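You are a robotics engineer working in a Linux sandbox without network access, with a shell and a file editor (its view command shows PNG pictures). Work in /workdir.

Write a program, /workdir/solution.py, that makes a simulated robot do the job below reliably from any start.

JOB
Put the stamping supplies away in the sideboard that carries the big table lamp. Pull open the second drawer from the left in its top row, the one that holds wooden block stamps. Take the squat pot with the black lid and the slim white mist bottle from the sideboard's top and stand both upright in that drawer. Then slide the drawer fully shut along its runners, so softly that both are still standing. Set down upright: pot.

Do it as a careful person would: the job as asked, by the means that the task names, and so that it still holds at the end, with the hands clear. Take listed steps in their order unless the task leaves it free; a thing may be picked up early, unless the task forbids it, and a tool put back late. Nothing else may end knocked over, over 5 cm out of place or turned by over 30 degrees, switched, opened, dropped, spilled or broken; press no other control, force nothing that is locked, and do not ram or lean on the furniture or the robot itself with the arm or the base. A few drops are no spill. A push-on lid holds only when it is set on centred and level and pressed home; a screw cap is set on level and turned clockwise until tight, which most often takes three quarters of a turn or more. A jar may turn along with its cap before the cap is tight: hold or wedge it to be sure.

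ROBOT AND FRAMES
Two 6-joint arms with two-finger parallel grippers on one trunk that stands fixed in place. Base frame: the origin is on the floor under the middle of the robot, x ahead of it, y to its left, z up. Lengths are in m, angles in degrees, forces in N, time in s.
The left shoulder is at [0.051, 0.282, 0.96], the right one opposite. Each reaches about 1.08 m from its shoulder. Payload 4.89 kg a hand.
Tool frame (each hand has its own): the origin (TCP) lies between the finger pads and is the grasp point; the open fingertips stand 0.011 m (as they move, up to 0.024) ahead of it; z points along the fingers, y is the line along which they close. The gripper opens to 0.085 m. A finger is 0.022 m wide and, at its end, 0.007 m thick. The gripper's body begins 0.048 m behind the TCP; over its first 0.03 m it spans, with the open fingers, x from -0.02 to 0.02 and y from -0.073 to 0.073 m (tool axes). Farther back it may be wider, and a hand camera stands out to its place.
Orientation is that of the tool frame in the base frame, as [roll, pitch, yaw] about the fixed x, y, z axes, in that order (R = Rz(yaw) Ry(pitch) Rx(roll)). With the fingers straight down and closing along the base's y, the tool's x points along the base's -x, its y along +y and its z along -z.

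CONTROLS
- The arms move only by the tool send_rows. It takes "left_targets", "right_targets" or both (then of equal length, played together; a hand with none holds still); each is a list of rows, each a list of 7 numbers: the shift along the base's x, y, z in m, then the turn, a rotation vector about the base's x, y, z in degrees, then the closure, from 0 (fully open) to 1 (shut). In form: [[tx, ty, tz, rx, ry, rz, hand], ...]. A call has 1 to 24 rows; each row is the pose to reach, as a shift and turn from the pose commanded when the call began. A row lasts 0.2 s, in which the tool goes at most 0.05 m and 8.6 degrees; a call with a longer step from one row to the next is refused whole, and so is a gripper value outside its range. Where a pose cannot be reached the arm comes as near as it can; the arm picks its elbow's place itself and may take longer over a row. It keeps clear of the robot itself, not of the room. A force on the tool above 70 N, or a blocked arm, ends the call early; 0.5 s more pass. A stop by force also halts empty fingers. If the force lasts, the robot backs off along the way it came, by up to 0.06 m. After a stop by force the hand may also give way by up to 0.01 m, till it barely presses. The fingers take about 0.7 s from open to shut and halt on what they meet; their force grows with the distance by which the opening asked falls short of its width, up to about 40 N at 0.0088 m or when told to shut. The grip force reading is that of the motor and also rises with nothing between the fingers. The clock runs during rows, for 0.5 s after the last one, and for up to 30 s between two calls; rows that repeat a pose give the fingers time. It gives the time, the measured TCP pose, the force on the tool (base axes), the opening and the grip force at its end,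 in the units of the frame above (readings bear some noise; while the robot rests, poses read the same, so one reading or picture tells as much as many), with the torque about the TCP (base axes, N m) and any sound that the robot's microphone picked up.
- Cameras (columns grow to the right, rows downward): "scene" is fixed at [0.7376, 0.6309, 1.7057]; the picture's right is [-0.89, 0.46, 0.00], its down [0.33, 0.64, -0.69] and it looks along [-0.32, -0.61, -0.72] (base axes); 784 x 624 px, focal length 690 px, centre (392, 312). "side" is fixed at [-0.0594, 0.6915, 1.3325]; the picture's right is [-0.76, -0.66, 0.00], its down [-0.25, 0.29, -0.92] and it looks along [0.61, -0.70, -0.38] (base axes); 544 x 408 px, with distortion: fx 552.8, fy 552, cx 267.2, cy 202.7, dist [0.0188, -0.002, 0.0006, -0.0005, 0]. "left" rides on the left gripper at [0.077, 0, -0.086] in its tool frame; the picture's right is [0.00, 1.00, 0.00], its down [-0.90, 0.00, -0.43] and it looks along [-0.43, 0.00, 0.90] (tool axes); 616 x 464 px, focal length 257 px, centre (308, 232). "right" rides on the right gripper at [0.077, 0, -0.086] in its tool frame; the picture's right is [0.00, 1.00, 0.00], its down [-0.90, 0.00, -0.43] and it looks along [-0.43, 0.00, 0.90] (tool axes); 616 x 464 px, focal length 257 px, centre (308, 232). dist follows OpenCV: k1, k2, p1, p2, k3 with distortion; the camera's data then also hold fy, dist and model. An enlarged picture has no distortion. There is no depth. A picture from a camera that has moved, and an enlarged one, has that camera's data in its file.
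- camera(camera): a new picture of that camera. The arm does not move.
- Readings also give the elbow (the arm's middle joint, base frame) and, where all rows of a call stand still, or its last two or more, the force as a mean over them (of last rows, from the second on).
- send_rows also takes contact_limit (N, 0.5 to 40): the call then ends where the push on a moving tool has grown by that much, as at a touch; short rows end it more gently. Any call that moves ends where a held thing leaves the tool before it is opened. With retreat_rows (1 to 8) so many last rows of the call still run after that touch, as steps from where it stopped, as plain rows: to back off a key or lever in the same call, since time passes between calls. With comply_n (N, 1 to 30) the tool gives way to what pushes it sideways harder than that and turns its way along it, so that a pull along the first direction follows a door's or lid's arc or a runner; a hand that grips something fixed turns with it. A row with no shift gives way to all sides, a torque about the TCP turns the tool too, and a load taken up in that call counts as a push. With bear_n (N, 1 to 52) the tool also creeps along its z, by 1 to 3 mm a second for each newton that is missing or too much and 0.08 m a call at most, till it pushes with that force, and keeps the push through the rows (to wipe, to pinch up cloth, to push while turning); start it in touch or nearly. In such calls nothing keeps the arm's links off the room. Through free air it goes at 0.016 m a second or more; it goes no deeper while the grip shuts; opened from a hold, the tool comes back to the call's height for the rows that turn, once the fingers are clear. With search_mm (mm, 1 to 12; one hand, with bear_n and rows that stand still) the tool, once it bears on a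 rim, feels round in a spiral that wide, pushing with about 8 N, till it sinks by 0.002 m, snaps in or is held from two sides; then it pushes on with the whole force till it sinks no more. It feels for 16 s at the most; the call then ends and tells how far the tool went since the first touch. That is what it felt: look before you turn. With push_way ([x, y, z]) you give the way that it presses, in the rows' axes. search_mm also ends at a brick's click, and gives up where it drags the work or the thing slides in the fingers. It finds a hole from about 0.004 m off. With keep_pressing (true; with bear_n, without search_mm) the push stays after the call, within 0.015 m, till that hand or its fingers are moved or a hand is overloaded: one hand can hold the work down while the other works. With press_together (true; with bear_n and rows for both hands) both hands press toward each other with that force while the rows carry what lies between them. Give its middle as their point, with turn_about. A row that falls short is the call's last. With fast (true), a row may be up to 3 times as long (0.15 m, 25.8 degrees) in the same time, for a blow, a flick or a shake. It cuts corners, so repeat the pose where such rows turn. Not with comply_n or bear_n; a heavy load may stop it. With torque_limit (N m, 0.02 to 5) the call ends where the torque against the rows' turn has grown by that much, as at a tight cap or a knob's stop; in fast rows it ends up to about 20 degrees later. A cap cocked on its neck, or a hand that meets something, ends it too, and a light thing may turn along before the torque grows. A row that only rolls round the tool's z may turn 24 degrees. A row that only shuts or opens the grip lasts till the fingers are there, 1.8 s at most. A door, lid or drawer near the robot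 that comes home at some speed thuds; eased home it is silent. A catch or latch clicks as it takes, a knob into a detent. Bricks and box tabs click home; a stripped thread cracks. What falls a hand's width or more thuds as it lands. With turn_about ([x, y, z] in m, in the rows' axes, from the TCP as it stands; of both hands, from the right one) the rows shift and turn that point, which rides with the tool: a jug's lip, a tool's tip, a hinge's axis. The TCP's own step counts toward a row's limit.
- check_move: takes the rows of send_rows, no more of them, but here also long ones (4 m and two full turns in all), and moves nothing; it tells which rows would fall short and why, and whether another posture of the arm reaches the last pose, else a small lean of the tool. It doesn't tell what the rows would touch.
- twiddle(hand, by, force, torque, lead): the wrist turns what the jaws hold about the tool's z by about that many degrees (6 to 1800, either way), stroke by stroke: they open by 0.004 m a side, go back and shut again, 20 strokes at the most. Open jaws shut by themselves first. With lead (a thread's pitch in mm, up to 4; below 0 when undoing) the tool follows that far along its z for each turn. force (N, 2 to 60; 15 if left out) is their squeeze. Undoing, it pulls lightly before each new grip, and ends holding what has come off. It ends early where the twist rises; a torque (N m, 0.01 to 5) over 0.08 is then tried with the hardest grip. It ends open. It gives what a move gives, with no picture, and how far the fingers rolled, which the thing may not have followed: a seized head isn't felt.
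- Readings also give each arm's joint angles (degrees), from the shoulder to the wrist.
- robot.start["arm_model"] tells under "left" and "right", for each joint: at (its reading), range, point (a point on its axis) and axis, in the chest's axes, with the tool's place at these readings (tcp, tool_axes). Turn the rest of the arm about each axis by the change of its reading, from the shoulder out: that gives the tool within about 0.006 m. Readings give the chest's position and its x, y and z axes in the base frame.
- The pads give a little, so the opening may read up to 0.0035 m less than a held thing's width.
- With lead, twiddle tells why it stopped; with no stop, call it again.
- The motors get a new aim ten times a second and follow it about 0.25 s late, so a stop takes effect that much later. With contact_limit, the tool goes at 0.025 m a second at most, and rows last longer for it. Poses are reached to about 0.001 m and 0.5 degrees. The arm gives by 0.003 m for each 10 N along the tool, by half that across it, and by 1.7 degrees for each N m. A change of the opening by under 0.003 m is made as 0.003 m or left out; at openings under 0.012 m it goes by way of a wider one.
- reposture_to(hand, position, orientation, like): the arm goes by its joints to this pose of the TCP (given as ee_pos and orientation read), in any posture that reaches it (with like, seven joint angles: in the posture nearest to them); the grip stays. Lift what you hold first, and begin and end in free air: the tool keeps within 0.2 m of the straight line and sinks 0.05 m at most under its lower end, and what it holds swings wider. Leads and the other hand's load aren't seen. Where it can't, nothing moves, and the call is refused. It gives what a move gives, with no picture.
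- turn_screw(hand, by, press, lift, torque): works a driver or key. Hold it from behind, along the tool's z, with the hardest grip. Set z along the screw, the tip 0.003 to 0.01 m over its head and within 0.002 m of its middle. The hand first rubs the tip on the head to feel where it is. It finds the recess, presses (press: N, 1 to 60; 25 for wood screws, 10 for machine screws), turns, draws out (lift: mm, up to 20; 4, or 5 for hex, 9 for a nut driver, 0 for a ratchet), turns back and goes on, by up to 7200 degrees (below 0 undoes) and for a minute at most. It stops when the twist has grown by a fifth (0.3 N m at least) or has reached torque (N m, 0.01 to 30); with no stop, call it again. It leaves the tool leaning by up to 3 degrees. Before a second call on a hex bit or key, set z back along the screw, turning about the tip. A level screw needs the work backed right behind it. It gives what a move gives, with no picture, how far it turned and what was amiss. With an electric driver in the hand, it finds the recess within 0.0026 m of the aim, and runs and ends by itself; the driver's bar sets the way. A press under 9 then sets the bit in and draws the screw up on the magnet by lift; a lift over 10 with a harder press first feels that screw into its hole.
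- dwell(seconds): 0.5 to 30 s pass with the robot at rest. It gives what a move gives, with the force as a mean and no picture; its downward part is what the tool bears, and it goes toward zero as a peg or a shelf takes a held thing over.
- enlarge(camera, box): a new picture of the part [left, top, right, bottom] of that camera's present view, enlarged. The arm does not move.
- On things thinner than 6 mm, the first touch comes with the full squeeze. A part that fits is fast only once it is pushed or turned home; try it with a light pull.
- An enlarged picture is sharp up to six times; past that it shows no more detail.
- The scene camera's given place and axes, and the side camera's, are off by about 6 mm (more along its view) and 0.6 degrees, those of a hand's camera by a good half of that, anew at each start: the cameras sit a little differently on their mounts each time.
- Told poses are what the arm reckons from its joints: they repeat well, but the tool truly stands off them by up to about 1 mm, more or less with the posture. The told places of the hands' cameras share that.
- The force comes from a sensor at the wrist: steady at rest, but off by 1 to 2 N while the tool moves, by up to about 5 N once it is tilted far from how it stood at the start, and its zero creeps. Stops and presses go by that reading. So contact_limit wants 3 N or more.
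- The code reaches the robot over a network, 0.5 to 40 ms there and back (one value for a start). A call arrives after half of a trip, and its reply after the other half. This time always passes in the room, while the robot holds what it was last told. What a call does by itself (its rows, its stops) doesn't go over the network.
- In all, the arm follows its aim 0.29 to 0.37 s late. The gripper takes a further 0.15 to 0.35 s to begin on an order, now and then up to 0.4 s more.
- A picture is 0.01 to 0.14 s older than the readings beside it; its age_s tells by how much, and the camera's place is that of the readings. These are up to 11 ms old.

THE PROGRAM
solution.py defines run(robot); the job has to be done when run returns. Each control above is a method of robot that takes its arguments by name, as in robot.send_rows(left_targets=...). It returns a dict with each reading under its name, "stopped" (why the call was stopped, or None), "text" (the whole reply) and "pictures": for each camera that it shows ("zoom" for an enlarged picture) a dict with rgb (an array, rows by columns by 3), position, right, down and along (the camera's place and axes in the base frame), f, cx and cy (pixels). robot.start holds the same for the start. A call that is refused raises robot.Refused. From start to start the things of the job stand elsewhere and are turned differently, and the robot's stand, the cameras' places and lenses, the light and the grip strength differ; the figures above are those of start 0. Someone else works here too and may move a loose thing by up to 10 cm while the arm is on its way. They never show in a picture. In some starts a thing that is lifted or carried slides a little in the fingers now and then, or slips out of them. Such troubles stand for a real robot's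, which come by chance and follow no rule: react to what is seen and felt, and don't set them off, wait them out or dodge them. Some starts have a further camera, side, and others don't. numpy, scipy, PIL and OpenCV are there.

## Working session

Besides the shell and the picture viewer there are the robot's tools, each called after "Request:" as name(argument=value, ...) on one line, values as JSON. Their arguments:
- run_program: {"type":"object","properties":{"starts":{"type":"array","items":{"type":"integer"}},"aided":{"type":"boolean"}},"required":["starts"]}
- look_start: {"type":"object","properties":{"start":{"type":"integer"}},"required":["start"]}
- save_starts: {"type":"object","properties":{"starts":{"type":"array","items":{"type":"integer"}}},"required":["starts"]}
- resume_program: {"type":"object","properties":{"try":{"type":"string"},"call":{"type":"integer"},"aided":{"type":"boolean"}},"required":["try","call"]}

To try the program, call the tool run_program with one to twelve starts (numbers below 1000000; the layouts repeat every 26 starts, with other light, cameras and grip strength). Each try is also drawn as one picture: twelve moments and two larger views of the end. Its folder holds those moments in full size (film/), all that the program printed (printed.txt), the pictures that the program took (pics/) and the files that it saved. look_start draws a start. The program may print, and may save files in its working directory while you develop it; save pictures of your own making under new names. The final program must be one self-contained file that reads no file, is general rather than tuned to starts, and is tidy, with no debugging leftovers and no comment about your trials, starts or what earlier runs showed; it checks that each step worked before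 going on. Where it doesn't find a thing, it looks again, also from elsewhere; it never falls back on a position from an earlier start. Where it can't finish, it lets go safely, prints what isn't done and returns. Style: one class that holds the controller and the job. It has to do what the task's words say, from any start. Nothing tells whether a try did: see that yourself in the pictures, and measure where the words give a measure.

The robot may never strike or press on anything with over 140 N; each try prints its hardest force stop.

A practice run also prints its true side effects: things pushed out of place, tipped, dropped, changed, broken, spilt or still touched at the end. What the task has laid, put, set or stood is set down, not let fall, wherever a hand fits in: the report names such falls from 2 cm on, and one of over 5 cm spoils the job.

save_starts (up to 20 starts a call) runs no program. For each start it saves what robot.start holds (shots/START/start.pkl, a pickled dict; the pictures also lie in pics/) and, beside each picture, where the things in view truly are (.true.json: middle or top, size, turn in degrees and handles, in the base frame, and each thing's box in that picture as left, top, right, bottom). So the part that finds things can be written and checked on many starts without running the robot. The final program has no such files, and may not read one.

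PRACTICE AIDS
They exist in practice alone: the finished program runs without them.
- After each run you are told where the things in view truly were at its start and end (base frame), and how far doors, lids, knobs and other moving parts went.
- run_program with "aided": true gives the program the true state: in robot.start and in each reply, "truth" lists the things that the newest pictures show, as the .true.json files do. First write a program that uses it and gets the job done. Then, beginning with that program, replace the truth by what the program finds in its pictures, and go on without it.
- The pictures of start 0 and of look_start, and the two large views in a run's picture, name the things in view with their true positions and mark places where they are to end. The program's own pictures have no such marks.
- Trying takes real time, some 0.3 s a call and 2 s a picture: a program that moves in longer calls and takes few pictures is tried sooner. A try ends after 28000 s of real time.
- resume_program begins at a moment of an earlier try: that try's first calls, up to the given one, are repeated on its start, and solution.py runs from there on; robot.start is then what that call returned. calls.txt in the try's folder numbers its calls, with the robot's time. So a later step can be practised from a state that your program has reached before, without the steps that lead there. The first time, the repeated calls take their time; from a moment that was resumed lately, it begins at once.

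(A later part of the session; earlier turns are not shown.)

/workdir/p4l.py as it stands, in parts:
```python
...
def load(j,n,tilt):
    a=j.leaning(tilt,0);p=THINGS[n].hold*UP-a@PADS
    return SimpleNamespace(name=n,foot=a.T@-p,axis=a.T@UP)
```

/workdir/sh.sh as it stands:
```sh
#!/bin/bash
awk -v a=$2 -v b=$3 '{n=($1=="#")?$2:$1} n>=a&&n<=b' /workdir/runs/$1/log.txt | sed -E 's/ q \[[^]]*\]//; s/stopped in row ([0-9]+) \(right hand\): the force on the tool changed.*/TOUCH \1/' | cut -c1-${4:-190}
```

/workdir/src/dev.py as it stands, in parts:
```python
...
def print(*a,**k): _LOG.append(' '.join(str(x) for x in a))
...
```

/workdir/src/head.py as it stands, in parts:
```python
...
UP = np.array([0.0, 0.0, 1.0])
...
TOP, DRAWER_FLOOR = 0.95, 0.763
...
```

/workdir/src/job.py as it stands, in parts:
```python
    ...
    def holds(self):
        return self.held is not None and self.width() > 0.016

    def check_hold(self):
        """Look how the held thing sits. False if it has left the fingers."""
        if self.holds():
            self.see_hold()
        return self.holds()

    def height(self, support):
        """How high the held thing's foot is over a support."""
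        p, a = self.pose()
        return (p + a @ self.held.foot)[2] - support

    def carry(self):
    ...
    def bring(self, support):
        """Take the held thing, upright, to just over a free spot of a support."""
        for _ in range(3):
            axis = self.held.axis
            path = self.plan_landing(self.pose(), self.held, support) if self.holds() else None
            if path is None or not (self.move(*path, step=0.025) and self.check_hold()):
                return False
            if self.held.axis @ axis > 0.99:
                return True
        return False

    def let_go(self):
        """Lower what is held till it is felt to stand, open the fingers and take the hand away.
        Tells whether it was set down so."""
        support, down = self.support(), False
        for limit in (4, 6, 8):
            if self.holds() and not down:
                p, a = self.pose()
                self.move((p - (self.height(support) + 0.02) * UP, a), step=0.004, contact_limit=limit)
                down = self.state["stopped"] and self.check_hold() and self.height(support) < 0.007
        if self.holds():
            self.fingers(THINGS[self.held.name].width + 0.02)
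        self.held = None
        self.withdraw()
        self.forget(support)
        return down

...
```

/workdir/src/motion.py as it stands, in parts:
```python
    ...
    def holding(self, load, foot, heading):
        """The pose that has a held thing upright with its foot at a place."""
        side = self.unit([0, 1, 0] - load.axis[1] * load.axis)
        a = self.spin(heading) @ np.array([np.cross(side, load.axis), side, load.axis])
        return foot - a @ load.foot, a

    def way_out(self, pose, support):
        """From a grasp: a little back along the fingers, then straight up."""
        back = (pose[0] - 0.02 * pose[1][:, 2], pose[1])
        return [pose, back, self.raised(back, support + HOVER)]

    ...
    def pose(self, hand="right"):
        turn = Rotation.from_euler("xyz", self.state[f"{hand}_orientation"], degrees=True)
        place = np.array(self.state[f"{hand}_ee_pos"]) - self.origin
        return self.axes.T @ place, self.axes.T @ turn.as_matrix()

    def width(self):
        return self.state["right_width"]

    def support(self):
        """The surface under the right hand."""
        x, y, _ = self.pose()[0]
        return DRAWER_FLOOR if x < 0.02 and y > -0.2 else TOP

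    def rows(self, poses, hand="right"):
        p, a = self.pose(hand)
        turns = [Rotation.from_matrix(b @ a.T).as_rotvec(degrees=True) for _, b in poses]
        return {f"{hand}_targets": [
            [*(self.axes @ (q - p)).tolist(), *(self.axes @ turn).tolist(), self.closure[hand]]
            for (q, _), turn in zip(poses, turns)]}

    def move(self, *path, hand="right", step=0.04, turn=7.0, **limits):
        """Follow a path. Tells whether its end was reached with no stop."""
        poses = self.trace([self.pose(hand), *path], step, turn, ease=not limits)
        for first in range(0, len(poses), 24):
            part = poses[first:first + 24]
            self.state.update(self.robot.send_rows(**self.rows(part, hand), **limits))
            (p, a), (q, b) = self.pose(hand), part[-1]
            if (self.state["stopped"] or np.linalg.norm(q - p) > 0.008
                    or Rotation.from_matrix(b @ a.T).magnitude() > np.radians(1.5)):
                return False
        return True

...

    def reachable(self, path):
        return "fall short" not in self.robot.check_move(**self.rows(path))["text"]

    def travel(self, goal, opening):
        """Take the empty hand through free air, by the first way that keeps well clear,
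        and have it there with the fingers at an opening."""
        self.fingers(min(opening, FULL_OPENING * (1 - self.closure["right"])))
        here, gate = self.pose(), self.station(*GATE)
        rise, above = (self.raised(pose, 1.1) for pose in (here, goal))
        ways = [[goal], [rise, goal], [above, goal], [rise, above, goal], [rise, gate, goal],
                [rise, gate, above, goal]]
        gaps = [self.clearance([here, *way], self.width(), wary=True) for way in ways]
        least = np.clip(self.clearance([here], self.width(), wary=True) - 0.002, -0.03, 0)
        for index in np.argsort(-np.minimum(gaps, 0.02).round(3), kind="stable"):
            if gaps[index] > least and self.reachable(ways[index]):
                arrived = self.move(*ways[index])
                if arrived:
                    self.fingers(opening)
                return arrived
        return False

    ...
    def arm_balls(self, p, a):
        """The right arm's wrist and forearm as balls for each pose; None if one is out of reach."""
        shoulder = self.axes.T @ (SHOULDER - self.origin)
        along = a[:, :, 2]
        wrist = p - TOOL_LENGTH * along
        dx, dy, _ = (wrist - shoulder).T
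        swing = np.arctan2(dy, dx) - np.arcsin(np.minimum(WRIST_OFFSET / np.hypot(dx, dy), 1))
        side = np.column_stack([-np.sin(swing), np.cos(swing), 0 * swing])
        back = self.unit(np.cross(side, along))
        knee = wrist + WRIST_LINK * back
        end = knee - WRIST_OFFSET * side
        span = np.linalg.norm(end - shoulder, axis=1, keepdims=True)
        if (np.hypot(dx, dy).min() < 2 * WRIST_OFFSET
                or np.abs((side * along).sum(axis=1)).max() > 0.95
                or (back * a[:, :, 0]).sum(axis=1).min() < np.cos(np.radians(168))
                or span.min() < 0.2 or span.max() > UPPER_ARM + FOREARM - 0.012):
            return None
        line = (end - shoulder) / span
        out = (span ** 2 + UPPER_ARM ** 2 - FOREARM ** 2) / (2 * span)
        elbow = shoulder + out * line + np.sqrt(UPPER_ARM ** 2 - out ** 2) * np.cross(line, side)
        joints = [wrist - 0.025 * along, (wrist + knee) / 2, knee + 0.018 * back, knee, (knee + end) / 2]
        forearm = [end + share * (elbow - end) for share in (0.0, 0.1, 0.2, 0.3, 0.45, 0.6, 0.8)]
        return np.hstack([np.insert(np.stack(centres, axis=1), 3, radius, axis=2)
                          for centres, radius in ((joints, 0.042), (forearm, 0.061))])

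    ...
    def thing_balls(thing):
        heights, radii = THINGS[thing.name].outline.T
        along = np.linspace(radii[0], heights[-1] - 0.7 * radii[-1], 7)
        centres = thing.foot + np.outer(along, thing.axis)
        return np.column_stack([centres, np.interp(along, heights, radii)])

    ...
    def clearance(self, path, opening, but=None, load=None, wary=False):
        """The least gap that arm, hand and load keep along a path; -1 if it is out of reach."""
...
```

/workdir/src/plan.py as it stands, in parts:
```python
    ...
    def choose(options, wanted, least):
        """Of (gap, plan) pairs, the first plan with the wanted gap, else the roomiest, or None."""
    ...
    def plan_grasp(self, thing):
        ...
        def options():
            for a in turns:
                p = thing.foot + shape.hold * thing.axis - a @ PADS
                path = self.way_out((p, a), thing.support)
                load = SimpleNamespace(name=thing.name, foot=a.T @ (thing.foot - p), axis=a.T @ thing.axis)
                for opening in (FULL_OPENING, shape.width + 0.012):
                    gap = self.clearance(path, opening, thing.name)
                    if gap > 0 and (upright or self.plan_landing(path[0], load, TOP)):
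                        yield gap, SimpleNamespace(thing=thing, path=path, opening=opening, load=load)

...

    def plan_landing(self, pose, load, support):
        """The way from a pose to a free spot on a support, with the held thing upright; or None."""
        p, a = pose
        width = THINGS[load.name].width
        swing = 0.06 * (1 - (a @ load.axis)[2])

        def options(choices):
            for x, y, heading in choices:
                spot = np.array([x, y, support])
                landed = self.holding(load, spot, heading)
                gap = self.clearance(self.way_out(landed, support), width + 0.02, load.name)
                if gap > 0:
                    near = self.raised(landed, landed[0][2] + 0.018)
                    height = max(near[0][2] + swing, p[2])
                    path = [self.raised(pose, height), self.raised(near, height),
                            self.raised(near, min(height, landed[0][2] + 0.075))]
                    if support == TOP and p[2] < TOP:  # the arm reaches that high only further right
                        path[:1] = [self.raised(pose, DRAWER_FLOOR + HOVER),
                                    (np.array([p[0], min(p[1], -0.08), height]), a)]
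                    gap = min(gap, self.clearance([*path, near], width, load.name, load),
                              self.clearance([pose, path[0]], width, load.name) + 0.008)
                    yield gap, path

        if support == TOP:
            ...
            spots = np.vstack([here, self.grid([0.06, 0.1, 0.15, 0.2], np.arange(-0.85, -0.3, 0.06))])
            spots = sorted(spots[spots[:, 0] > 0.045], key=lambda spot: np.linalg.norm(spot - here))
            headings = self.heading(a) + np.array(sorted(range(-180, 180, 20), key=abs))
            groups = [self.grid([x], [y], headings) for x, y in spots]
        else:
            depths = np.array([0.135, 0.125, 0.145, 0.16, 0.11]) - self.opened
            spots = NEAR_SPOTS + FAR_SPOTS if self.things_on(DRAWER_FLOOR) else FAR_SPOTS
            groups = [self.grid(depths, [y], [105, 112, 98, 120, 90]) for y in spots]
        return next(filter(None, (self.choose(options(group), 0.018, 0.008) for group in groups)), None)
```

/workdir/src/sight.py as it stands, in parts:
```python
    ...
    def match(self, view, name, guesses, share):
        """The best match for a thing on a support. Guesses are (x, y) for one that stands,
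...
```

```bash
cd /workdir && cat src/sight.py src/dev.py src/tail.py mk.sh scen.py
```

```text
    # ---------------------------------------------------------------- seeing

    def look(self, hand="right"):
        """A hand camera's picture: maps of warmth, brightness and what the fingers leave free."""
        picture = self.robot.camera(camera=hand)["pictures"][hand]
        rgb = cv2.GaussianBlur(picture["rgb"].astype(np.float32), (0, 0), 0.8) + 8
        f, cx, cy = picture["f"], picture["cx"] - 0.5, picture["cy"] - 0.5
        turn = np.array([picture[axis] for axis in ("right", "down", "along")]) @ self.axes
        p, a = self.pose(hand)
        eye = self.axes.T @ (np.array(picture["position"]) - self.origin) + a @ self.mount[hand]
        view = SimpleNamespace(eye=eye, lens=np.array([[f, 0, cx], [0, f, cy], [0, 0, 1]]) @ turn)
        free = np.ones(rgb.shape[:2], np.float32)
        for part in self.finger_parts(self.state[f"{hand}_width"]):
            corners = self.pixels(view, p + part @ a.T).astype(np.int32)
            cv2.fillConvexPoly(free, cv2.convexHull(corners), 0)
        view.maps = np.dstack([np.log(rgb[..., 0] / rgb[..., 2]), np.log(rgb.mean(axis=2)), free])
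        return view

    @staticmethod
    def finger_parts(opening):
        """The pads, links and palm that hide the view, as corners in the tool frame."""
        y = opening / 2
        tip = 0.022 - 7 * y ** 2
        pad = [(y - 0.001, tip), (y + 0.010, tip), (y - 0.001, tip - 0.04), (y + 0.014, tip - 0.04)]
        link = [(y, tip - 0.035), (y + 0.022, tip - 0.035), (0.008, -0.075), (0.075, -0.075)]
        palm = [(0, -0.056), (0.03, -0.056), (0, -0.075), (0.03, -0.075)]
        return [np.array([(x, side * y, z) for y, z in part for x in (-half, half)])
                for part, half in ((pad, 0.011), (link, 0.014), (palm, 0.02)) for side in (-1, 1)]

    @staticmethod
    def pixels(view, points):
        rays = (points - view.eye) @ view.lens.T
        return (rays[..., :2] / np.maximum(rays[..., 2:], 1e-3)).astype(np.float32)

    def sample(self, view, points):
        """Warmth, brightness and visibility at a table of points."""
        values = cv2.remap(view.maps, self.pixels(view, points), None, cv2.INTER_LINEAR)
        return values[..., 0], values[..., 1], values[..., 2] > 0.99

    @staticmethod
    def average(marks, visible):
        return (marks * visible).sum(axis=1) / np.maximum(visible.sum(axis=1), 1)

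    @staticmethod
    def marks(score, guesses, margin):
        parts = np.array_split(guesses, len(guesses) // 3000 + 1)
        return np.concatenate([score(part, margin) for part in parts])

    def fit(self, score, guesses, spread, margin, tries=3):
        """The best match, as (mark, values): the best guesses, refined by a shrinking search."""
        marks = self.marks(score, guesses, margin)
        noise = np.random.default_rng(0).normal(size=(100 * guesses.shape[1], guesses.shape[1]))
        matches = []
        for _ in range(tries):
            best = guesses[marks.argmax()]
            marks[(np.abs(guesses - best) <= 4 * np.asarray(spread)).all(axis=1)] = -np.inf
            for scale in (1.0, 0.8, 0.6, 0.4, 0.3, 0.2):
                trials = best + scale * noise * spread
                order = score(trials, max(scale, 0.5) * margin).argsort()
                best = trials[order[-8:]].mean(axis=0)
            matches.append((float(score(best[None], 0.7 * margin)[0]), best))
        return max(matches, key=lambda match: match[0])

    def handle_score(self, view, places, margin):
        """How well a warm wooden bow on a white front shows at each place."""
        bow = [((0, y, 0), (0, 1, 0)) for y in np.linspace(-0.036, 0.036, 7)]
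        bow += [((x, y, 0), (1, 0, 0)) for x in (0.013, 0.019, 0.025) for y in (-0.05, 0.05)]
        middle, along = np.array(bow).transpose(1, 0, 2)
        middle = places[:, None] + middle
        across = self.unit(np.cross(along, middle - view.eye))
        sides = []
        for side in (-across, across):
            inner, _, _ = self.sample(view, middle + max(HANDLE_ROD / 2 - margin, 0) * side)
            outer, _, visible = self.sample(view, middle + (HANDLE_ROD / 2 + margin) * side)
            sides.append(np.tanh((inner - outer) / 0.3) * visible)
        return np.minimum(*sides).mean(axis=1)

    def surface(self, view, foot, axis, heights, radii, turns):
        """Points on round bodies. A turn of 0 faces the eye, 1 or -1 is on the silhouette,
        2 or -2 is on the far side."""
        sight = view.eye - foot
        flat = sight - axis * (sight * axis).sum(axis=1, keepdims=True)
        toward = self.unit(flat)
        rim = np.arccos(np.minimum(radii / np.linalg.norm(flat, axis=1, keepdims=True), 1))
        beyond = np.maximum(np.abs(turns) - 1, 0)
        angles = np.sign(turns) * (rim * (np.abs(turns) - beyond) + (np.pi - rim) * beyond)
        return (foot[:, None] + heights[:, None] * axis[:, None]
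                + (radii * np.cos(angles))[..., None] * toward[:, None]
                + (radii * np.sin(angles))[..., None] * np.cross(axis, toward)[:, None])

    def silhouette(self, view, name, foot, axis, grow):
        """Points round the silhouette of a thing that is grown by so much."""
        heights, radii = THINGS[name].outline.T
        along = np.repeat(np.linspace(0.008, heights[-1] - 0.006, 8), 2)
        sides = np.tile([-1.0, 1.0], 8)
        points = [self.surface(view, foot, axis, along, np.interp(along, heights, radii) + grow, sides)]
        level = ((view.eye - foot) * axis).sum(axis=1, keepdims=True)
        arc = np.array([-0.75, -0.45, -0.15, 0.15, 0.45, 0.75])
        for end, out in ((0, -1), (-1, 1)):
            turns = np.where(out * (level - heights[end]) > 0, 2 * np.sign(arc) - arc, arc)
            points.append(self.surface(view, foot, axis, np.full(6, heights[end] + out * grow),
                                       np.full(6, radii[end] + grow), turns))
        return np.concatenate(points, axis=1)

    def thing_score(self, view, name, foot, axis, margin, share):
        """How well a thing shows at each foot and axis: its edge, its lack of colour, its shades.
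        The mark fades where less than the given share of its silhouette is in sight."""
        shape, (wood_warm, wood_light) = THINGS[name], view.wood
        inner = self.sample(view, self.silhouette(view, name, foot, axis, -margin))
        outer = self.sample(view, self.silhouette(view, name, foot, axis, margin))
        step = np.maximum((outer[0] - inner[0]) / 0.2, np.abs(outer[1] - inner[1]) / 0.8)
        shown = inner[2] & outer[2]
        edge = self.average(np.tanh(step), shown) * np.minimum(shown.mean(axis=1) / share, 1)
        heights, turns = self.grid(shape.light + shape.dark, np.linspace(-0.6, 0.6, 5)).T
        radii = np.interp(heights, *shape.outline.T)
        warm, light, free = self.sample(view, self.surface(view, foot, axis, heights, radii, turns))
        plain = np.clip(np.minimum(wood_warm - warm, warm - wood_warm + 0.85) / 0.15, 0, 1)
        if shape.dark:
            count = 5 * len(shape.light)
            label = np.sort(light[:, :count], axis=1)[:, -count // 3, None]
            shades = self.average(np.clip((label - light[:, count:]) / 0.5, 0, 1), free[:, count:])
            shades *= np.clip(label[:, 0] - wood_light + 1.2, 0, 1)
        else:
            shades = self.average(np.clip((light - wood_light) / 0.3 + 1.7, 0, 1), free) ** 2
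        return edge * (0.1 + 0.9 * self.average(plain, free)) * (0.1 + 0.9 * shades)

    def ground(self, support, step):
        """A grid of places on the sideboard's top or on the floor of the open drawer."""
        if support == TOP:
            places = self.grid(np.arange(0.02, 0.41, step), np.arange(-0.9, 0.2, step), [TOP])
            return places[(places[:, 1] < -0.2) | (places[:, 0] < 0.15)]
        return self.grid(np.arange(0.07 - self.opened, 0.03, step), np.arange(-0.135, 0.136, step),
                         [DRAWER_FLOOR])

    def look_at(self, support):
        """A picture together with the warmth and brightness of a support's bare wood."""
        view = self.look()
        warm, light, visible = self.sample(view, self.ground(support, 0.015)[None])
        if not visible.any():
            warm, light, visible = view.maps[..., 0], view.maps[..., 1], view.maps[..., 2] > 0
        view.support, view.wood = support, (np.median(warm[visible]), np.median(light[visible]))
        return view

    def match(self, view, name, guesses, share):
        """The best match for a thing on a support. Guesses are (x, y) for one that stands,
        and (x, y, direction) for one that lies."""
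        heights, radii = THINGS[name].outline.T

        def poses(values):
            place = np.insert(values[:, :2], 2, view.support, axis=1)
            if values.shape[1] == 2:
                return place, np.tile(UP, (len(values), 1))
            axis = np.column_stack([np.cos(values[:, 2]), np.sin(values[:, 2]), 0 * values[:, 2]])
            return place + radii[0] * UP - heights[-1] / 2 * axis, axis

        mark, values = self.fit(lambda v, margin: self.thing_score(view, name, *poses(v), margin, share),
                                guesses, [0.003, 0.003, 0.1][:guesses.shape[1]], 0.005)
        foot, axis = poses(values[None])
        return SimpleNamespace(name=name, foot=foot[0], axis=axis[0], support=view.support,
                               mark=mark, values=values)

    def missing(self):
        return [name for name in THINGS if name not in self.seen]

    def recognise(self, view):
        """Note which of the missing things show on a support; the plainest is taken first."""
        while self.missing():
            self.blank(view)
            places = self.ground(view.support, 0.006)
            warm, _, visible = self.sample(view, places[:, None] + 0.02 * UP)
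            standing = places[(visible & (warm < view.wood[0] - 0.08))[:, 0], :2]
            if len(standing) == 0:
                return
            lying = np.array([(*place, turn) for place in standing[::2] for turn in np.arange(0, 6.2, 0.21)])
            matches = [self.match(view, name, guesses, share)
                       for name in self.missing()
                       for guesses, share in ((standing, 0.65), (lying, 0.9))]
            best = max(matches, key=lambda thing: thing.mark)
            if best.mark < GOOD_MATCH:
                return
            self.seen[best.name] = best

    def blank(self, view):
        """Mark the parts of a picture that show known things as explained."""
        mask = np.zeros(view.maps.shape[:2], np.uint8)
        for thing in self.seen.values():
            if thing.support == view.support:
                points = self.silhouette(view, thing.name, thing.foot[None], thing.axis[None], 0.002)[0]
                if ((points - view.eye) @ view.lens[2]).min() > 0.02:
                    cv2.fillConvexPoly(mask, cv2.convexHull(self.pixels(view, points).astype(np.int32)), 1)
        view.maps[mask > 0, 2] = 0

    def note_stamps(self, view):
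        """Note where block stamps show: a dark motif on plain wood, in stacks of two in the drawer."""
        self.blank(view)
        places = self.ground(view.support, 0.004) + STAMP_HEIGHT * UP
        places += [0.028, 0, 0] if view.support == TOP else [0.04, 0, STAMP_HEIGHT]
        angles = np.radians(np.arange(0, 360, 30))
        ring = np.column_stack([np.cos(angles), np.sin(angles), 0 * angles])
        motif = np.vstack([radius * ring for radius in (0.003, 0.007, 0.011)])
        warm, light, visible = self.sample(view, places[:, None] + 0.02 * ring)
        dark = np.sort(self.sample(view, places[:, None] + motif)[1], axis=1)[:, :12].mean(axis=1)
        marks = light.min(axis=1) - dark + np.minimum(warm.mean(axis=1) - view.wood[0], 0.15)
        marks *= (visible & (warm > view.wood[0] - 0.1)).all(axis=1)
        stamps = self.stamps[view.support]
        for place in places[np.argsort(-marks)[:np.count_nonzero(marks > 0.52)]]:
            if all(np.linalg.norm(place - stamp) > 0.045 for stamp in stamps):
                stamps.append(place)

    def calibrate(self, view):
        """Find how far the right camera sits off its told place, from where it sees the fingers."""
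        p, a = self.pose()
        start, end, inward = np.array(FINGER_EDGES).transpose(1, 0, 2)
        edge = np.vstack([start + share * (end - start) for share in np.linspace(0, 1, 5)])
        inward = np.tile(self.unit(inward), (5, 1))
        edge, inward = (np.vstack([part, part * [1, -1, 1]]) @ a.T for part in (edge, inward))

        def score(shifts, margin):
            points = p + edge - (shifts @ a.T)[:, None]
            finger, behind = (self.sample(view, points + s * margin * inward)[1] for s in (1, -1))
            return (np.tanh((behind - finger) / 0.6) * (np.minimum(finger, behind) > 0)).mean(axis=1)

        shifts = self.grid(*(np.arange(-span, span, 0.0015) for span in (0.012, 0.009, 0.021)))
        mark, shift = self.fit(score, shifts, [0.0008] * 3, 0.0015)
        if mark > GOOD_MATCH:
            self.mount["right"] += shift
        return mark > GOOD_MATCH

    def see_handle_row(self):
        """The places of the top row's handles, from the left end on; empty if that end isn't seen."""
        view = self.look("left")
        guesses = self.grid(np.arange(0.38, 0.76, 0.004), np.arange(-0.3, 0.95, 0.006), [HANDLE[2]])
        row = []
        while len(guesses):
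            mark, place = self.fit(partial(self.handle_score, view), guesses, [0.003, 0.003, 0], 0.005)
            if mark < GOOD_MATCH:
                break
            row.append(place)
            guesses = guesses[np.abs(guesses[:, 1] - place[1]) > DRAWER_PITCH / 2]
        row = np.array(sorted(row, key=lambda place: -place[1]))
        if len(row) < 2 or np.abs(np.linalg.norm(np.diff(row, axis=0), axis=1) - DRAWER_PITCH).max() > 0.03:
            return []
        strip = row[0] + self.grid([0.05, 0.08, 0.11], [0.0], [TOP - HANDLE[2]])
        left = self.unit(row[0] - row[-1])
        warm, _, visible = self.sample(view, np.array([strip + 0.16 * left, strip + 0.225 * left]))
        ends = visible.all() and np.median(warm[0]) - np.median(warm[1]) > 0.1
        return row if ends else []

    def see_handle(self):
        """Where the drawer's handle is, seen from close by; None if it doesn't show."""
        guesses = HANDLE + self.grid(np.arange(-0.27, 0.04, 0.004), np.arange(-0.04, 0.041, 0.008), [0])
        mark, place = self.fit(partial(self.handle_score, self.look()), guesses, [0.003, 0.003, 0], 0.004)
        return place if mark > GOOD_MATCH else None

    def edge_score(self, view, name, foot, axis):
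        """How sharply a close thing's sides, foot and bands show at each foot and axis."""
        heights, radii = THINGS[name].outline.T
        along, sides = self.grid(np.arange(0.004, heights[-1], 0.003), [-1, 1]).T
        bands, turns = self.grid([0, *THINGS[name].bands], np.linspace(-0.75, 0.75, 11)).T
        outline = partial(np.interp, xp=heights, fp=radii)
        inner, outer = (
            self.sample(view, self.surface(view, foot, axis, np.r_[along, bands - grow],
                                           np.r_[outline(along) + grow, outline(bands)], np.r_[sides, turns]))
            for grow in (-0.0014, 0.0014))
        sloped = np.abs(outline(along + 0.002) - outline(along - 0.002)) > 0.001
        weights = np.r_[1 + 2 * sloped, np.full(len(bands), 2)]
        step = np.hypot((inner[0] - outer[0]) / 0.2, (inner[1] - outer[1]) / 0.6)
        return self.average(np.tanh(step), (inner[2] & outer[2]) * weights)

    def track(self, view, thing):
        """A thing's small shift from its noted place, or None if it is no longer there."""
        steps = np.arange(-0.04, 0.041, 0.004)
        guesses = thing.values + self.grid(steps, steps, [0.0])[:, :len(thing.values)]
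        again = self.match(view, thing.name, guesses, 0.4)
        steps = np.arange(-0.012, 0.0121, 0.001)
        feet = again.foot + self.grid(steps, steps, [0.0])
        marks = self.edge_score(view, thing.name, feet, np.tile(again.axis, (len(feet), 1)))
        shift = feet[marks.argsort()[-4:]].mean(axis=0) - thing.foot
        return shift if again.mark > FAIR_MATCH and np.linalg.norm(shift) < 0.012 else None

    def see_hold(self):
        """Look how far the held thing has slid down; one that hangs by its neck may have tipped too."""
        view, (p, a), held = self.look(), self.pose(), self.held
        tips = range(-36, 37, 3) if self.width() < THINGS[held.name].width - 0.005 else [0]
        slides, tips = self.grid(np.arange(-0.006, 0.07, 0.001), tips).T
        turns = Rotation.from_rotvec(np.outer(tips, [0, 1, 0]), degrees=True)
        foot = PADS + turns.apply(held.foot - PADS - np.outer(slides, a.T @ UP))
        axis = turns.apply(held.axis)
        marks = self.edge_score(view, held.name, p + foot @ a.T, axis @ a.T) * np.where(tips, 0.85, 1)
        if marks.max() > FAIR_MATCH:
            held.foot, held.axis = foot[marks.argmax()], axis[marks.argmax()]

import pickle,re,builtins,copy,time,traceback
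_LOG=[]
def print(*a,**k): _LOG.append(' '.join(str(x) for x in a))
np.set_printoptions(precision=4,suppress=True,linewidth=200)
class Dev:
    N={'pot':'primer pot','bottle':'ink mist bottle'}
    def __init__(s,r):
        s.r=r;s.start=r.start;s.Refused=r.Refused;s.T={};s.log=[];s.n=0;s.job=None;s.where=[];s.note(r.start,'start',{})
    def note(s,rep,what,kw):
        for t in rep.get('truth') or []:
            if 'centre' in t: s.T[t['name']]=t
        if what=='check_move':
            if 'fall short' in rep['text']: print('#',s.n,'check',rep['text'][:200])
            return
        j=s.job
        extra=[l[:150] for l in rep['text'].split('\n') if not re.match(r'(t:|left_|right_|chest|(left|right) joints allow)',l) and l.strip()]
        if what in('send_rows','dwell'):
            h='left' if 'left_targets' in kw else 'right'
            print('#',s.n,'t',rep['t'],h[0],len(kw.get(h+'_targets',[])),np.round(j.axes.T@(np.array(rep[h+'_ee_pos'])-j.origin),4),'F',rep[h+'_force'],'w',rep[h+'_width'],'q',[int(x) for x in rep[h+'_joint angles']],extra or '')
        if rep.get('pictures'):
            e=dict(n=s.n,pics={k:{a:(cv2.imencode('.png',b,[cv2.IMWRITE_PNG_COMPRESSION,1])[1] if a=='rgb' else b) for a,b in v.items()} for k,v in rep['pictures'].items() if k in('left','right','zoom')},truth=rep.get('truth'),T=dict(s.T),where=list(s.where))
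            if j: e.update(job=copy.deepcopy({k:v for k,v in j.__dict__.items() if k not in('robot','state') and not callable(v)}),state={k:v for k,v in j.state.items() if k not in('pictures','truth','text','arm_model')})
            else: e.update(state={k:v for k,v in rep.items() if k not in('pictures','truth','text')})
            s.log.append(e)
    def __getattr__(s,name):
        def f(**kw):
            rep=getattr(s.r,name)(**kw);s.n+=1;s.note(rep,name,kw);return rep
        return f
    def centre(s,name):
        t=s.T.get(s.N[name]);j=s.job
        return (j.axes.T@(np.array(t['centre'])-j.origin),t['tilt']) if t else (np.full(3,np.nan),-1)
    def thing(s,t):
        c,tilt=s.centre(t.name)
        return f"{t.name} {t.foot.round(3)} up {t.axis[2]:.1f} mark {t.mark:.2f} err {((t.foot+t.axis*THINGS[t.name].outline[-1,0]/2-c)*1e3).round(0)} tilt {tilt};"
    def report(s,name,args,out):
        j=s.job
        if name=='recognise': return ' '.join(s.thing(t) for t in j.seen.values())
        if name=='note_stamps': return np.array(j.stamps[args[0].support]).round(2).tolist()
        if name=='calibrate': return f"{out} {j.mount['right']}"
        if name=='track': return f"{out} {s.thing(s.last)}"
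        if name=='see_hold':
            p,a=j.pose();H=j.held;c,tilt=s.centre(H.name)
            return f"{out} len {np.linalg.norm(PADS-H.foot):.3f} tilt {np.degrees(np.arccos(min(1,(a@H.axis)[2]))):.0f} true {(a.T@(c-p)*1e3).round(0)} {tilt} err {((p+a@(H.foot+H.axis*THINGS[H.name].outline[-1,0]/2)-c)*1e3).round(0)} mark {s.edge.max():.2f}"
        if name=='plan_grasp': return out and f"{out.thing.name} heading {j.heading(out.path[0][1]):.0f} tilt {np.degrees(np.arccos(-out.path[0][1][2,2])):.0f} open {out.opening}"
        if name=='plan_landing': return out and f"{(out[-1][0]+out[-1][1]@args[1].foot).round(3)} {j.heading(out[-1][1]):.0f}"
        if name=='plan_route': return out if out is None else out.round(3).tolist()
        if name=='gauge_drawer': return f"{out} {j.opened:.4f} {s.fitted[0]:.2f}"
        if name=='see_handle_row': return np.array(out).round(3).tolist()
        return out
    def attach(s,j):
        s.job=j
        def wrap(name):
            g=getattr(j,name)
            def f(*a,**k):
                s.where.append(name);t0=time.process_time()
                try: out=g(*a,**k)
                finally: s.where.pop()
                if name=='match': s.last=out
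                elif name=='fit': s.fitted=out
                elif name=='edge_score': s.edge=out
                elif not(name=='plan_landing' and 'plan_grasp' in s.where) and not(name=='travel' and out):
                    dt=time.process_time()-t0
                    print(' '*len(s.where),s.n,name,s.report(name,a,out),f'cpu {dt:.1f}' if dt>1 and name[:4] in('plan','reco','see_') else '')
                return out
            setattr(j,name,f)
        for n in 'match fit edge_score recognise note_stamps calibrate track see_hold plan_grasp plan_landing plan_route gauge_drawer see_handle_row see_handle travel take_handle pick carry bring let_go deliver survey find_sideboard open_drawer stow_things shut_drawer'.split():
            if hasattr(j,n): wrap(n)
    def save(s):
        pickle.dump(s.log,open('log.pkl','wb'));open('log.txt','w').write('\n'.join(_LOG)+'\n');builtins.print(_LOG[-1]);_LOG.clear()

def run(robot):
    d=Dev(robot);j=PutAway(d);d.attach(j)
    try: j.run()
    except Exception: print(traceback.format_exc())
    finally: d.save()


def run(robot):
    PutAway(robot).run()
#!/bin/bash
cd /workdir
cat src/head.py src/motion.py src/sight.py src/plan.py src/job.py src/${1:-dev}.py > solution.py
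python3 -c "import ast;ast.parse(open('/workdir/solution.py').read())" && wc -l solution.py
# practice-only: builds solution.py with a staged drop.  usage: scen.py "{(hx,hy-ish key):...}"
import sys,subprocess
subprocess.run(['./mk.sh'])
s=open('solution.py').read()
s=s.replace("    d=Dev(robot);j=PutAway(d);d.attach(j)\n",f'''    d=Dev(robot);j=PutAway(d);d.attach(j)
    name,where,tilt={sys.argv[1]}
    st=dict(done=False,n=0);ch=j.check_hold;pl=j.plan_landing
    def plan_landing(pose,load,support):
        out=pl(pose,load,support)
        if out and not st['done'] and where=='drawer' and load.name==name and support==DRAWER_FLOOR: st['n']=1;return out[:2]
        return out
    def check_hold():
        if not st['done'] and j.held.name==name:
            if where=='top': st['n']+=1
            if st['n']>=1:
                st['done']=True;p,a=j.pose()
                if tilt: j.move((p+[0,0,0.012],a),(p+[0,0,0.012],a@Rotation.from_euler('y',tilt,degrees=True).as_matrix()))
                j.fingers(FULL_OPENING)
                if where=='top': j.move((p+[0,0,0.09],a))
                j.fingers(0);print('STAGED DROP',d.n)
        return ch()
    j.plan_landing=plan_landing;j.check_hold=check_hold
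''')
open('solution.py','w').write(s)
```

```bash
cd /workdir && ./sh.sh 017_start26 150 170 420
```

```text
# 150 t 206.3 r 8 [-0.0828 -0.0497  0.9178] F [-0.5, -0.2, 1.7] w 0.0852 
   151 track [-0.0003  0.0006  0.    ] bottle [-0.1    0.019  0.783] up 0.0 mark 0.98 err [-1. -1. -1.] tilt 89; 
# 152 t 208.7 r 8 [-0.0826 -0.0498  0.8813] F [-0.5, -0.4, 1.2] w 0.0852 
   153 track [0.     0.0001 0.    ] bottle [-0.1    0.018  0.783] up 0.0 mark 0.98 err [-1. -2. -1.] tilt 89; 
# 154 t 211.2 r 8 [-0.0821 -0.0499  0.8454] F [-0.9, -0.2, 0.8] w 0.0852 
   155 track [-0.0003  0.0003  0.    ] bottle [-0.1    0.018  0.783] up 0.0 mark 0.98 err [-1. -1. -1.] tilt 89; 
# 156 t 213.7 r 8 [-0.0835 -0.0504  0.8093] F [-0.5, -0.1, 1.4] w 0.0852 
   157 track [-0.0002 -0.0001  0.    ] bottle [-0.1    0.02   0.783] up 0.0 mark 0.98 err [-1.  0. -1.] tilt 89; 
# 158 t 215.3 r 4 [-0.0838 -0.0449  0.7905] F [-0.7, -0.4, 1.5] w 0.0852 
# 159 t 217.8 r 1 [-0.0838 -0.045   0.7909] F [-0.7, -0.9, 2.8] w 0.0396 
  159 pick True 
    159 plan_landing None 
   159 bring False 
    159 plan_landing [ 0.06  -0.31   1.025] -36 
# 160 t 223.5 r 24 [-0.0245 -0.1766  1.0943] F [-0.3, -0.7, -1.8] w 0.0396 
# 161 t 225.6 r 12 [ 0.0383 -0.2795  1.094 ] F [1.1, -1.5, -3.7] w 0.0396 ["right hand out of reach, approached as far as the arm can: row 7 (row 7: the arm would meet the robot's body; short by 0.012 m and 4.0 degrees)"]
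   161 bring False 
# 162 t 230.4 r 24 [ 0.0383 -0.2794  1.0205] F [0.8, -1.4, -2.0] w 0.0396 ["TOUCH 21
    163 see_hold None len 0.064 tilt 11 true [-3. -0.  8.] 10 err [-0.  0.  1.] mark 0.71 
# 164 t 232.0 r 1 [ 0.0423 -0.279   1.0149] F [48.8, 9.4, 1.7] w 0.0596 
# 165 t 235.4 r 4 [ 0.088  -0.2508  0.9812] F [33.7, -55.6, 14.4] w 0.0532 ['the right forearm leant on something, up to 519 N', 'hardest press of base, trunk or arm so far: 516 N', 'stops so far: 1, the hardest at 259 N', 'stopped in row 4 (right hand): the force on the tool passed its limit at 259 N (the readings are from after the stop); the commanded pose is now the m']
# 166 t 237.2 r 9 [ 0.0959 -0.2447  0.9856] F [10.7, -6.1, -1.2] w 0.0584 ['the right forearm leant on something, up to 501 N', 'hardest press of base, trunk or arm so far: 516 N', 'stops so far: 2, the hardest at 259 N', 'stopped in row 1 (right hand): the arm was blocked (forearm on something outside); the commanded pose is now the measured one']
   166 let_go True 
  166 deliver None 
  167 recognise pot [-0.106  0.1    0.763] up 1.0 mark 0.93 err [-26.   0.   0.] tilt 0; 
# 169 t 241.4 r 14 [ 0.0297 -0.6004  1.2995] F [0.0, -0.5, -0.7] w 0.0624 ['the right forearm leant on something, up to 15 N', 'hardest press of base, trunk or arm so far: 516 N', 'stops so far: 2, the hardest at 259 N']
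# 170 t 242.7 r 1 [ 0.0297 -0.6004  1.2995] F [0.3, -0.3, -0.8] w 0.0852 ['hardest press of base, trunk or arm so far: 516 N', 'stops so far: 2, the hardest at 259 N']
```

```bash
cd /workdir && cat sh.sh; ls runs | tail -20; grep -E '^# (15[89]|16[0-9]) ' runs/017_start26/log.txt | cut -c1-600; cat kin.py | head -80
```

```text
#!/bin/bash
awk -v a=$2 -v b=$3 '{n=($1=="#")?$2:$1} n>=a&&n<=b' /workdir/runs/$1/log.txt | sed -E 's/ q \[[^]]*\]//; s/stopped in row ([0-9]+) \(right hand\): the force on the tool changed.*/TOUCH \1/' | cut -c1-${4:-190}
011_start8
012_start17
012_start18
012_start19
012_start20
012_start21
012_start22
012_start24
012_start25
012_start7
013_start27
013_start46
014_start17
014_start27
015_start29
015_start43
016_start36
016_start46
017_start26
017_start46
# 158 t 215.3 r 4 [-0.0838 -0.0449  0.7905] F [-0.7, -0.4, 1.5] w 0.0852 q [41, 50, 0, 73, 130, 76, 118] 
# 159 t 217.8 r 1 [-0.0838 -0.045   0.7909] F [-0.7, -0.9, 2.8] w 0.0396 q [41, 50, 0, 73, 130, 76, 118] 
# 160 t 223.5 r 24 [-0.0245 -0.1766  1.0943] F [-0.3, -0.7, -1.8] w 0.0396 q [42, 34, 0, 56, 93, 114, 102] 
# 161 t 225.6 r 12 [ 0.0383 -0.2795  1.094 ] F [1.1, -1.5, -3.7] w 0.0396 q [42, 32, 0, 80, 132, 153, 73] ["right hand out of reach, approached as far as the arm can: row 7 (row 7: the arm would meet the robot's body; short by 0.012 m and 4.0 degrees)"]
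# 162 t 230.4 r 24 [ 0.0383 -0.2794  1.0205] F [0.8, -1.4, -2.0] w 0.0396 q [42, 37, 0, 85, 141, 153, 73] ["stopped in row 21 (right hand): the force on the tool changed by as much as was asked; the commanded pose now lies on the row's line, as far along as "]
# 164 t 232.0 r 1 [ 0.0423 -0.279   1.0149] F [48.8, 9.4, 1.7] w 0.0596 q [42, 38, 0, 84, 140, 154, 74] 
# 165 t 235.4 r 4 [ 0.088  -0.2508  0.9812] F [33.7, -55.6, 14.4] w 0.0532 q [42, 52, 0, 74, 164, 160, 62] ['the right forearm leant on something, up to 519 N', 'hardest press of base, trunk or arm so far: 516 N', 'stops so far: 1, the hardest at 259 N', 'stopped in row 4 (right hand): the force on the tool passed its limit at 259 N (the readings are from after the stop); the commanded pose is now the m']
# 166 t 237.2 r 9 [ 0.0959 -0.2447  0.9856] F [10.7, -6.1, -1.2] w 0.0584 q [41, 51, 0, 76, 174, 155, 50] ['the right forearm leant on something, up to 501 N', 'hardest press of base, trunk or arm so far: 516 N', 'stops so far: 2, the hardest at 259 N', 'stopped in row 1 (right hand): the arm was blocked (forearm on something outside); the commanded pose is now the measured one']
# 169 t 241.4 r 14 [ 0.0297 -0.6004  1.2995] F [0.0, -0.5, -0.7] w 0.0624 q [-4, -2, 0, 80, 105, 88, -3] ['the right forearm leant on something, up to 15 N', 'hardest press of base, trunk or arm so far: 516 N', 'stops so far: 2, the hardest at 259 N']
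import numpy as np,pickle
from scipy.spatial.transform import Rotation as Rot
st=pickle.load(open('/workdir/shots/0/start.pkl','rb'))
IDX=[0,1,3,4,5,6]
def rod(a,t):
    K=np.array([[0,-a[2],a[1]],[a[2],0,-a[0]],[-a[1],a[0],0]]);return np.eye(3)+np.sin(t)*K+(1-np.cos(t))*K@K
class Arm:
    def __init__(s,h):
        m=st['arm_model'][h];c=np.array([0,0,.96])
        s.at=np.array(m['at'])[IDX];s.P=np.array(m['point'])[IDX]+c;s.A=np.array(m['axis'])[IDX];s.A/=np.linalg.norm(s.A,axis=1)[:,None]
        s.rng=np.array(m['range'])[IDX];s.tcp=np.array(m['tcp'])+c;s.R=Rot.from_matrix(np.array(m['tool_axes']).T).as_matrix()
    def fk(s,q):
        R=np.eye(3);t=np.zeros(3);P=[];A=[]
        for i in range(6):
            P.append(R@s.P[i]+t);A.append(R@s.A[i])
            Q=rod(s.A[i],np.radians(q[i]-s.at[i]));t=t+R@(s.P[i]-Q@s.P[i]);R=R@Q
        return R@s.tcp+t,R@s.R,np.array(P),np.array(A)
    def ik(s,p,R,q):
        q=np.array(q,float)
        for it in range(60):
            pp,RR,P,A=s.fk(q)
            e=np.r_[p-pp,0.3*Rot.from_matrix(R@RR.T).as_rotvec()]
            if np.linalg.norm(e)<2e-4: break
            J=np.r_[np.cross(A,pp-P).T,0.3*A.T]
            d=J.T@np.linalg.solve(J@J.T+1e-4*np.eye(6),e)
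            d*=min(1,0.3/np.abs(d).max())
            q=np.clip(q+np.degrees(d),s.rng[:,0],s.rng[:,1])
        return q,np.linalg.norm(e)
    def caps(s,q):
        p,R,P,A=s.fk(q)
        off=P[1]-P[0]
        return {'upper':(P[1],P[2]+off,.058),'elbow':(P[2]+off,P[2],.06),'fore':(P[2],P[3],.045),'w1':(P[3],P[4],.055),'w2':(P[4],p-R[:,2]*.242,.055),'w3':(p-R[:,2]*.27,p-R[:,2]*.1,.045)}
def frame(z,y):
    z=np.array(z,float);z/=np.linalg.norm(z);y=np.array(y,float);y-=z*(y@z);y/=np.linalg.norm(y);return np.c_[np.cross(y,z),y,z]
def boxd(X,lo,hi): return np.linalg.norm(np.maximum(np.maximum(np.array(lo)-X,X-np.array(hi)),0),axis=-1)
def clear(arm,q,boxes):
    out={}
    for n,(a,b,r) in arm.caps(q).items():
        X=a+np.linspace(0,1,12)[:,None]*(b-a)
        for bn,(lo,hi) in boxes.items():
            d=boxd(X,lo,hi).min()-r
            if bn not in out or d<out[bn][0]: out[bn]=(round(float(d),3),n)
    return out
```

```bash
cd /workdir && python3 - <<'E'
import glob,re,numpy as np
for pat in ['009','010','011','012','013','014','015','016','017']:
    Q=[]
    for f in glob.glob(f'runs/{pat}_*/log.txt'):
        for l in open(f):
            m=re.match(r'# \d+ t [\d.]+ r .* q \[([^\]]*)\]',l)
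            if m: Q.append([int(x) for x in m.group(1).split(',')])
    if Q:
        Q=np.array(Q);print(pat,len(Q),Q.min(0),Q.max(0))
E
grep -h "check" runs/01[0-7]_*/log.txt | cut -c1-220 | sort | uniq -c | sort -rn | head; cat p1.py p6.py
```

```text
009 150 [-27  -9   0  38  70  54 -60] [ 61  62   0 113 205 101 129]
010 621 [-41 -15   0  20  70  55 -80] [ 71  67   0 125 205 110 135]
011 810 [-41 -17   0  49  71  55 -67] [ 69  58   0 126 211 121 134]
012 625 [-39 -11   0  39  70  57 -61] [ 68  65   0 126 211 108 133]
013 195 [-40 -10   0  46  76  56 -67] [ 63  61   0 121 233 144 130]
014 267 [ 14  -8   0   3  76  57 -61] [ 68  66   0 111 205 107 133]
015 274 [-33 -15   0  36  63  54 -55] [ 71  66   0 146 235 131 135]
016 420 [ -37  -10    0   21   63   61 -117] [ 68  62   0 122 211 107 133]
017 202 [-35  -9   0  30  69  62 -59] [ 63  63   0 121 210 160 130]
      1 # 24 check right hand would fall short: row 1 (row 1: the arm would meet the other arm; short by 0.045 m and 0.0 degrees; another posture of the arm reaches the last pose)
      1 # 23 check right hand would fall short: row 1 (row 1: the arm would meet the other arm; short by 0.045 m and 0.0 degrees; another posture of the arm reaches the last pose)
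      1 # 22 check right hand would fall short: row 1, 2 (row 1: the arm would meet the other arm; short by 0.045 m and 0.0 degrees; another posture of the arm reaches the last pose)
      1 # 21 check right hand would fall short: row 1, 2 (row 1: the arm would meet the other arm; short by 0.045 m and 0.0 degrees; another posture of the arm reaches the last pose)
      1 # 111 check right hand would fall short: row 3, 4 (row 3: the arm would meet the other arm; short by 0.02 m and 6.0 degrees; another posture of the arm reaches the last pose)
      1 # 110 check right hand would fall short: row 2, 3 (row 2: the arm would meet the other arm; short by 0.039 m and 24.0 degrees; another posture of the arm reaches the last pose)
      1 # 109 check right hand would fall short: row 1, 2 (row 1: the arm would meet the other arm; short by 0.039 m and 24.0 degrees; another posture of the arm reaches the last pose)
# offline planner test over random positions and stands
import os,sys
os.environ['PARTS']='head motion sight plan job'
from off import *
rng=np.random.default_rng(int(sys.argv[1]));N=int(sys.argv[2])
def job(hx,hy):
    j=PutAway(Fake({}));j.origin=np.array([hx,hy,0]);j.opened=.24
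    j.stamps[DRAWER_FLOOR]=[np.array([.02,y,.819]) for y in(-.11,-.04,.04,.11)]
    return j
def T(n,x,y,s=TOP): return SimpleNamespace(name=n,foot=np.array([x,y,s]),axis=UP,support=s)
if __name__=='__main__':
  for hx in():
    for hy in(.232,.332):
        j=job(hx,hy);o=[]
        for op in(0,.12,.24):
            j.opened=op;o+=[j.clearance([j.handle_pose(b)],.028,wary=True) for b in(0,.06,.14)]
        print(hx,hy,np.round(o,3),[round(j.clearance([j.station(*v)],.085,wary=True),3) for s in VIEWS for v in VIEWS[s]+[GATE]])
  for k in range(N):
    j=job(rng.choice([.508,.558,.608]),rng.uniform(.232,.332))
    while 1:
        P=rng.uniform((.05,-.87),(.38,-.36),(2,2))
        if np.linalg.norm(P[0]-P[1])>.09:break
    j.seen={'pot':T('pot',*P[0]),'bottle':T('bottle',*P[1])};t0=time.time();out=[]
    for step in range(2):
        gs=[g for g in map(j.plan_grasp,[t for t in j.seen.values() if t.support==TOP]) if g]
        if not gs: out.append('NOGRASP');break
        g=min(gs,key=j.effort);n=g.thing.name;j.seen.pop(n)
        r=j.plan_route(g.path[0],g.load)
        if r is None: out.append(n+' NOROUTE');break
        L=j.plan_landing(j.holding(g.load,r[-1,:3],r[-1,3]),g.load,DRAWER_FLOOR)
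        if L is None: out.append(n+' NOLAND');break
        out.append(f"{n} h{j.heading(g.path[0][1]):.0f} t{np.degrees(np.arccos(-g.path[0][1][2,2])):.0f} o{g.opening:.2f} gap {j.clearance(g.path,g.opening,n):.3f} lift {r[0,2]-TOP:.2f} n{len(r)} -> {(L[-1][0]+L[-1][1]@g.load.foot)[:2].round(3)} {j.heading(L[-1][1]):.0f} lgap {j.clearance(j.way_out((L[-1][0]-[0,0,(L[-1][0]+L[-1][1]@g.load.foot)[2]-DRAWER_FLOOR],L[-1][1]),DRAWER_FLOOR),THINGS[n].width+.02,n):.3f}")
        j.seen[n]=T(n,*(L[-1][0]+L[-1][1]@g.load.foot)[:2],DRAWER_FLOOR)
    print(j.origin[:2].round(2),P.round(2).tolist(),' | '.join(out),f'{time.time()-t0:.1f}s')
import sys;A=sys.argv[1:];sys.argv=['','0','0']
from p1 import *
def lying(n,x,y,d,s):
    ax=np.array([np.cos(d),np.sin(d),0]);h,r=THINGS[n].outline.T
    return SimpleNamespace(name=n,foot=np.array([x,y,s+r[0]])-h[-1]/2*ax,axis=ax,support=s)
if __name__=='__main__':
  rng=np.random.default_rng(1);res=[]
  for k in range(int(A[1])):
    n=A[0];j=job(*[(.508,.232),(.558,.282),(.608,.282),(.558,.332)][k%4]);j.stamps[DRAWER_FLOOR]=[np.array([.022,y,.819]) for y in(-.11,.04,.11)]
    while 1:
        t=lying(n,rng.uniform(-.17,-.03),rng.uniform(-.1,.12),rng.uniform(0,6.28),DRAWER_FLOOR);B=j.thing_balls(t)
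        if (B[:,0]-B[:,3]).min()>-.187 and (B[:,0]+B[:,3]).max()<-.005 and (abs(B[:,1])+B[:,3]).max()<.152: break
    j.seen={n:t};t0=time.time();g=j.plan_grasp(t);c=t.foot+THINGS[n].hold*t.axis
    res.append((c[0],c[1],np.degrees(np.arctan2(t.axis[1],t.axis[0])),g is not None,time.time()-t0))
  res=np.array(res);print(n,'ok',res[:,3].mean(),'cpu max',res[:,4].max().round(1));print(res[res[:,3]==0][:,:3].round(2).tolist()[:25])
```

```bash
cd /workdir && cp -r src src_017 && python3 - <<'E'
import re
def sub(f,a,b):
    s=open(f).read();assert s.count(a)==1,(f,a,s.count(a));open(f,'w').write(s.replace(a,b))
m='src/motion.py'
sub(m,'''    def move(self, *path, hand="right", step=0.04, turn=7.0, **limits):
        """Follow a path. Tells whether its end was reached with no stop."""
''','''    def reachable(self, path, hand="right"):
        return "fall short" not in self.robot.check_move(**self.rows(path, hand))["text"]

    def move(self, *path, hand="right", **pace):
        """Follow a path if the arm can keep to it. Tells whether it got to the end."""
        return self.reachable(path, hand) and self.follow(path, hand, **pace)

    def follow(self, path, hand="right", step=0.04, turn=7.0, **limits):
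''')
sub(m,'''    def reachable(self, path):
        return "fall short" not in self.robot.check_move(**self.rows(path))["text"]

''','')
sub(m,"arrived = self.move(*ways[index])","arrived = self.follow(ways[index])")
sub(m,".max() > 0.95",".max() > 0.8")
p='src/plan.py'
sub(p,'''    def plan_landing(self, pose, load, support):
        """The way from a pose to a free spot on a support, with the held thing upright; or None."""''','''    def plan_landings(self, pose, load, support):
        """Ways from a pose to free spots on a support, the best first. Each is a pair of paths:
        to just over the spot with the held thing upright, and from the spot out again."""''')
sub(p,'''                landed = self.holding(load, spot, heading)
                gap = self.clearance(self.way_out(landed, support), width + 0.02, load.name)
''','''                landed = self.holding(load, spot, heading)
                away = self.way_out(landed, support)
                gap = self.clearance(away, width + 0.02, load.name)
''')
sub(p,"yield gap, path\n","yield gap, (path, away)\n")
sub(p,"return next(filter(None, (self.choose(options(group), 0.018, 0.008) for group in groups)), None)","return filter(None, (self.choose(options(group), 0.018, 0.008) for group in groups))")
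sub(p,"self.plan_landing(path[0], load, TOP)","any(self.plan_landings(path[0], load, TOP))")
j='src/job.py'
sub(j,'''            axis = self.held.axis
            path = self.plan_landing(self.pose(), self.held, support) if self.holds() else None
            if path is None or not (self.move(*path, step=0.025) and self.check_hold()):
                return False
            if self.held.axis @ axis > 0.99:
                return True
''','''            axis = self.held.axis
            landings = self.plan_landings(self.pose(), self.held, support) if self.holds() else []
            path = next((path for path, away in landings if self.reachable(path + away)), None)
            if path is None:
                return False
            if self.follow(path, step=0.025) and self.check_hold() and self.held.axis @ axis > 0.99:
                return True
''')
sub(j,'''        """How high the held thing's foot is over a support."""
        p, a = self.pose()
        return (p + a @ self.held.foot)[2] - support
''','''        """How high the held thing's lowest point is over a support."""
        p, a = self.pose()
        balls = self.thing_balls(self.held)
        return p[2] + (balls[:, :3] @ a[2] - balls[:, 3]).min() - support
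''')
sub(j,'''            if self.holds() and not down:
                p, a = self.pose()
                self.move((p - (self.height(support) + 0.02) * UP, a), step=0.004, contact_limit=limit)
                down = self.state["stopped"] and self.check_hold() and self.height(support) < 0.007
''','''            if down or not self.holds():
                break
            p, a = self.pose()
            landed = p - self.height(support) * UP
            if self.clearance([(p, a), (landed, a)], self.width()) < -0.01:
                break
            self.move((landed - 0.02 * UP, a), step=0.004, contact_limit=limit)
            down = self.state["stopped"] and self.check_hold() and self.height(support) < 0.007
''')
E
grep -n "stopped" src/*.py
```

```text
src/job.py:41:        """Move the gripped drawer along its runners. Tells whether nothing stopped it."""
src/job.py:45:        return not self.state["stopped"] and self.width() > HANDLE_ROD / 2
src/job.py:196:            down = self.state["stopped"] and self.check_hold() and self.height(support) < 0.007
src/motion.py:109:            if (self.state["stopped"] or np.linalg.norm(q - p) > 0.008
```

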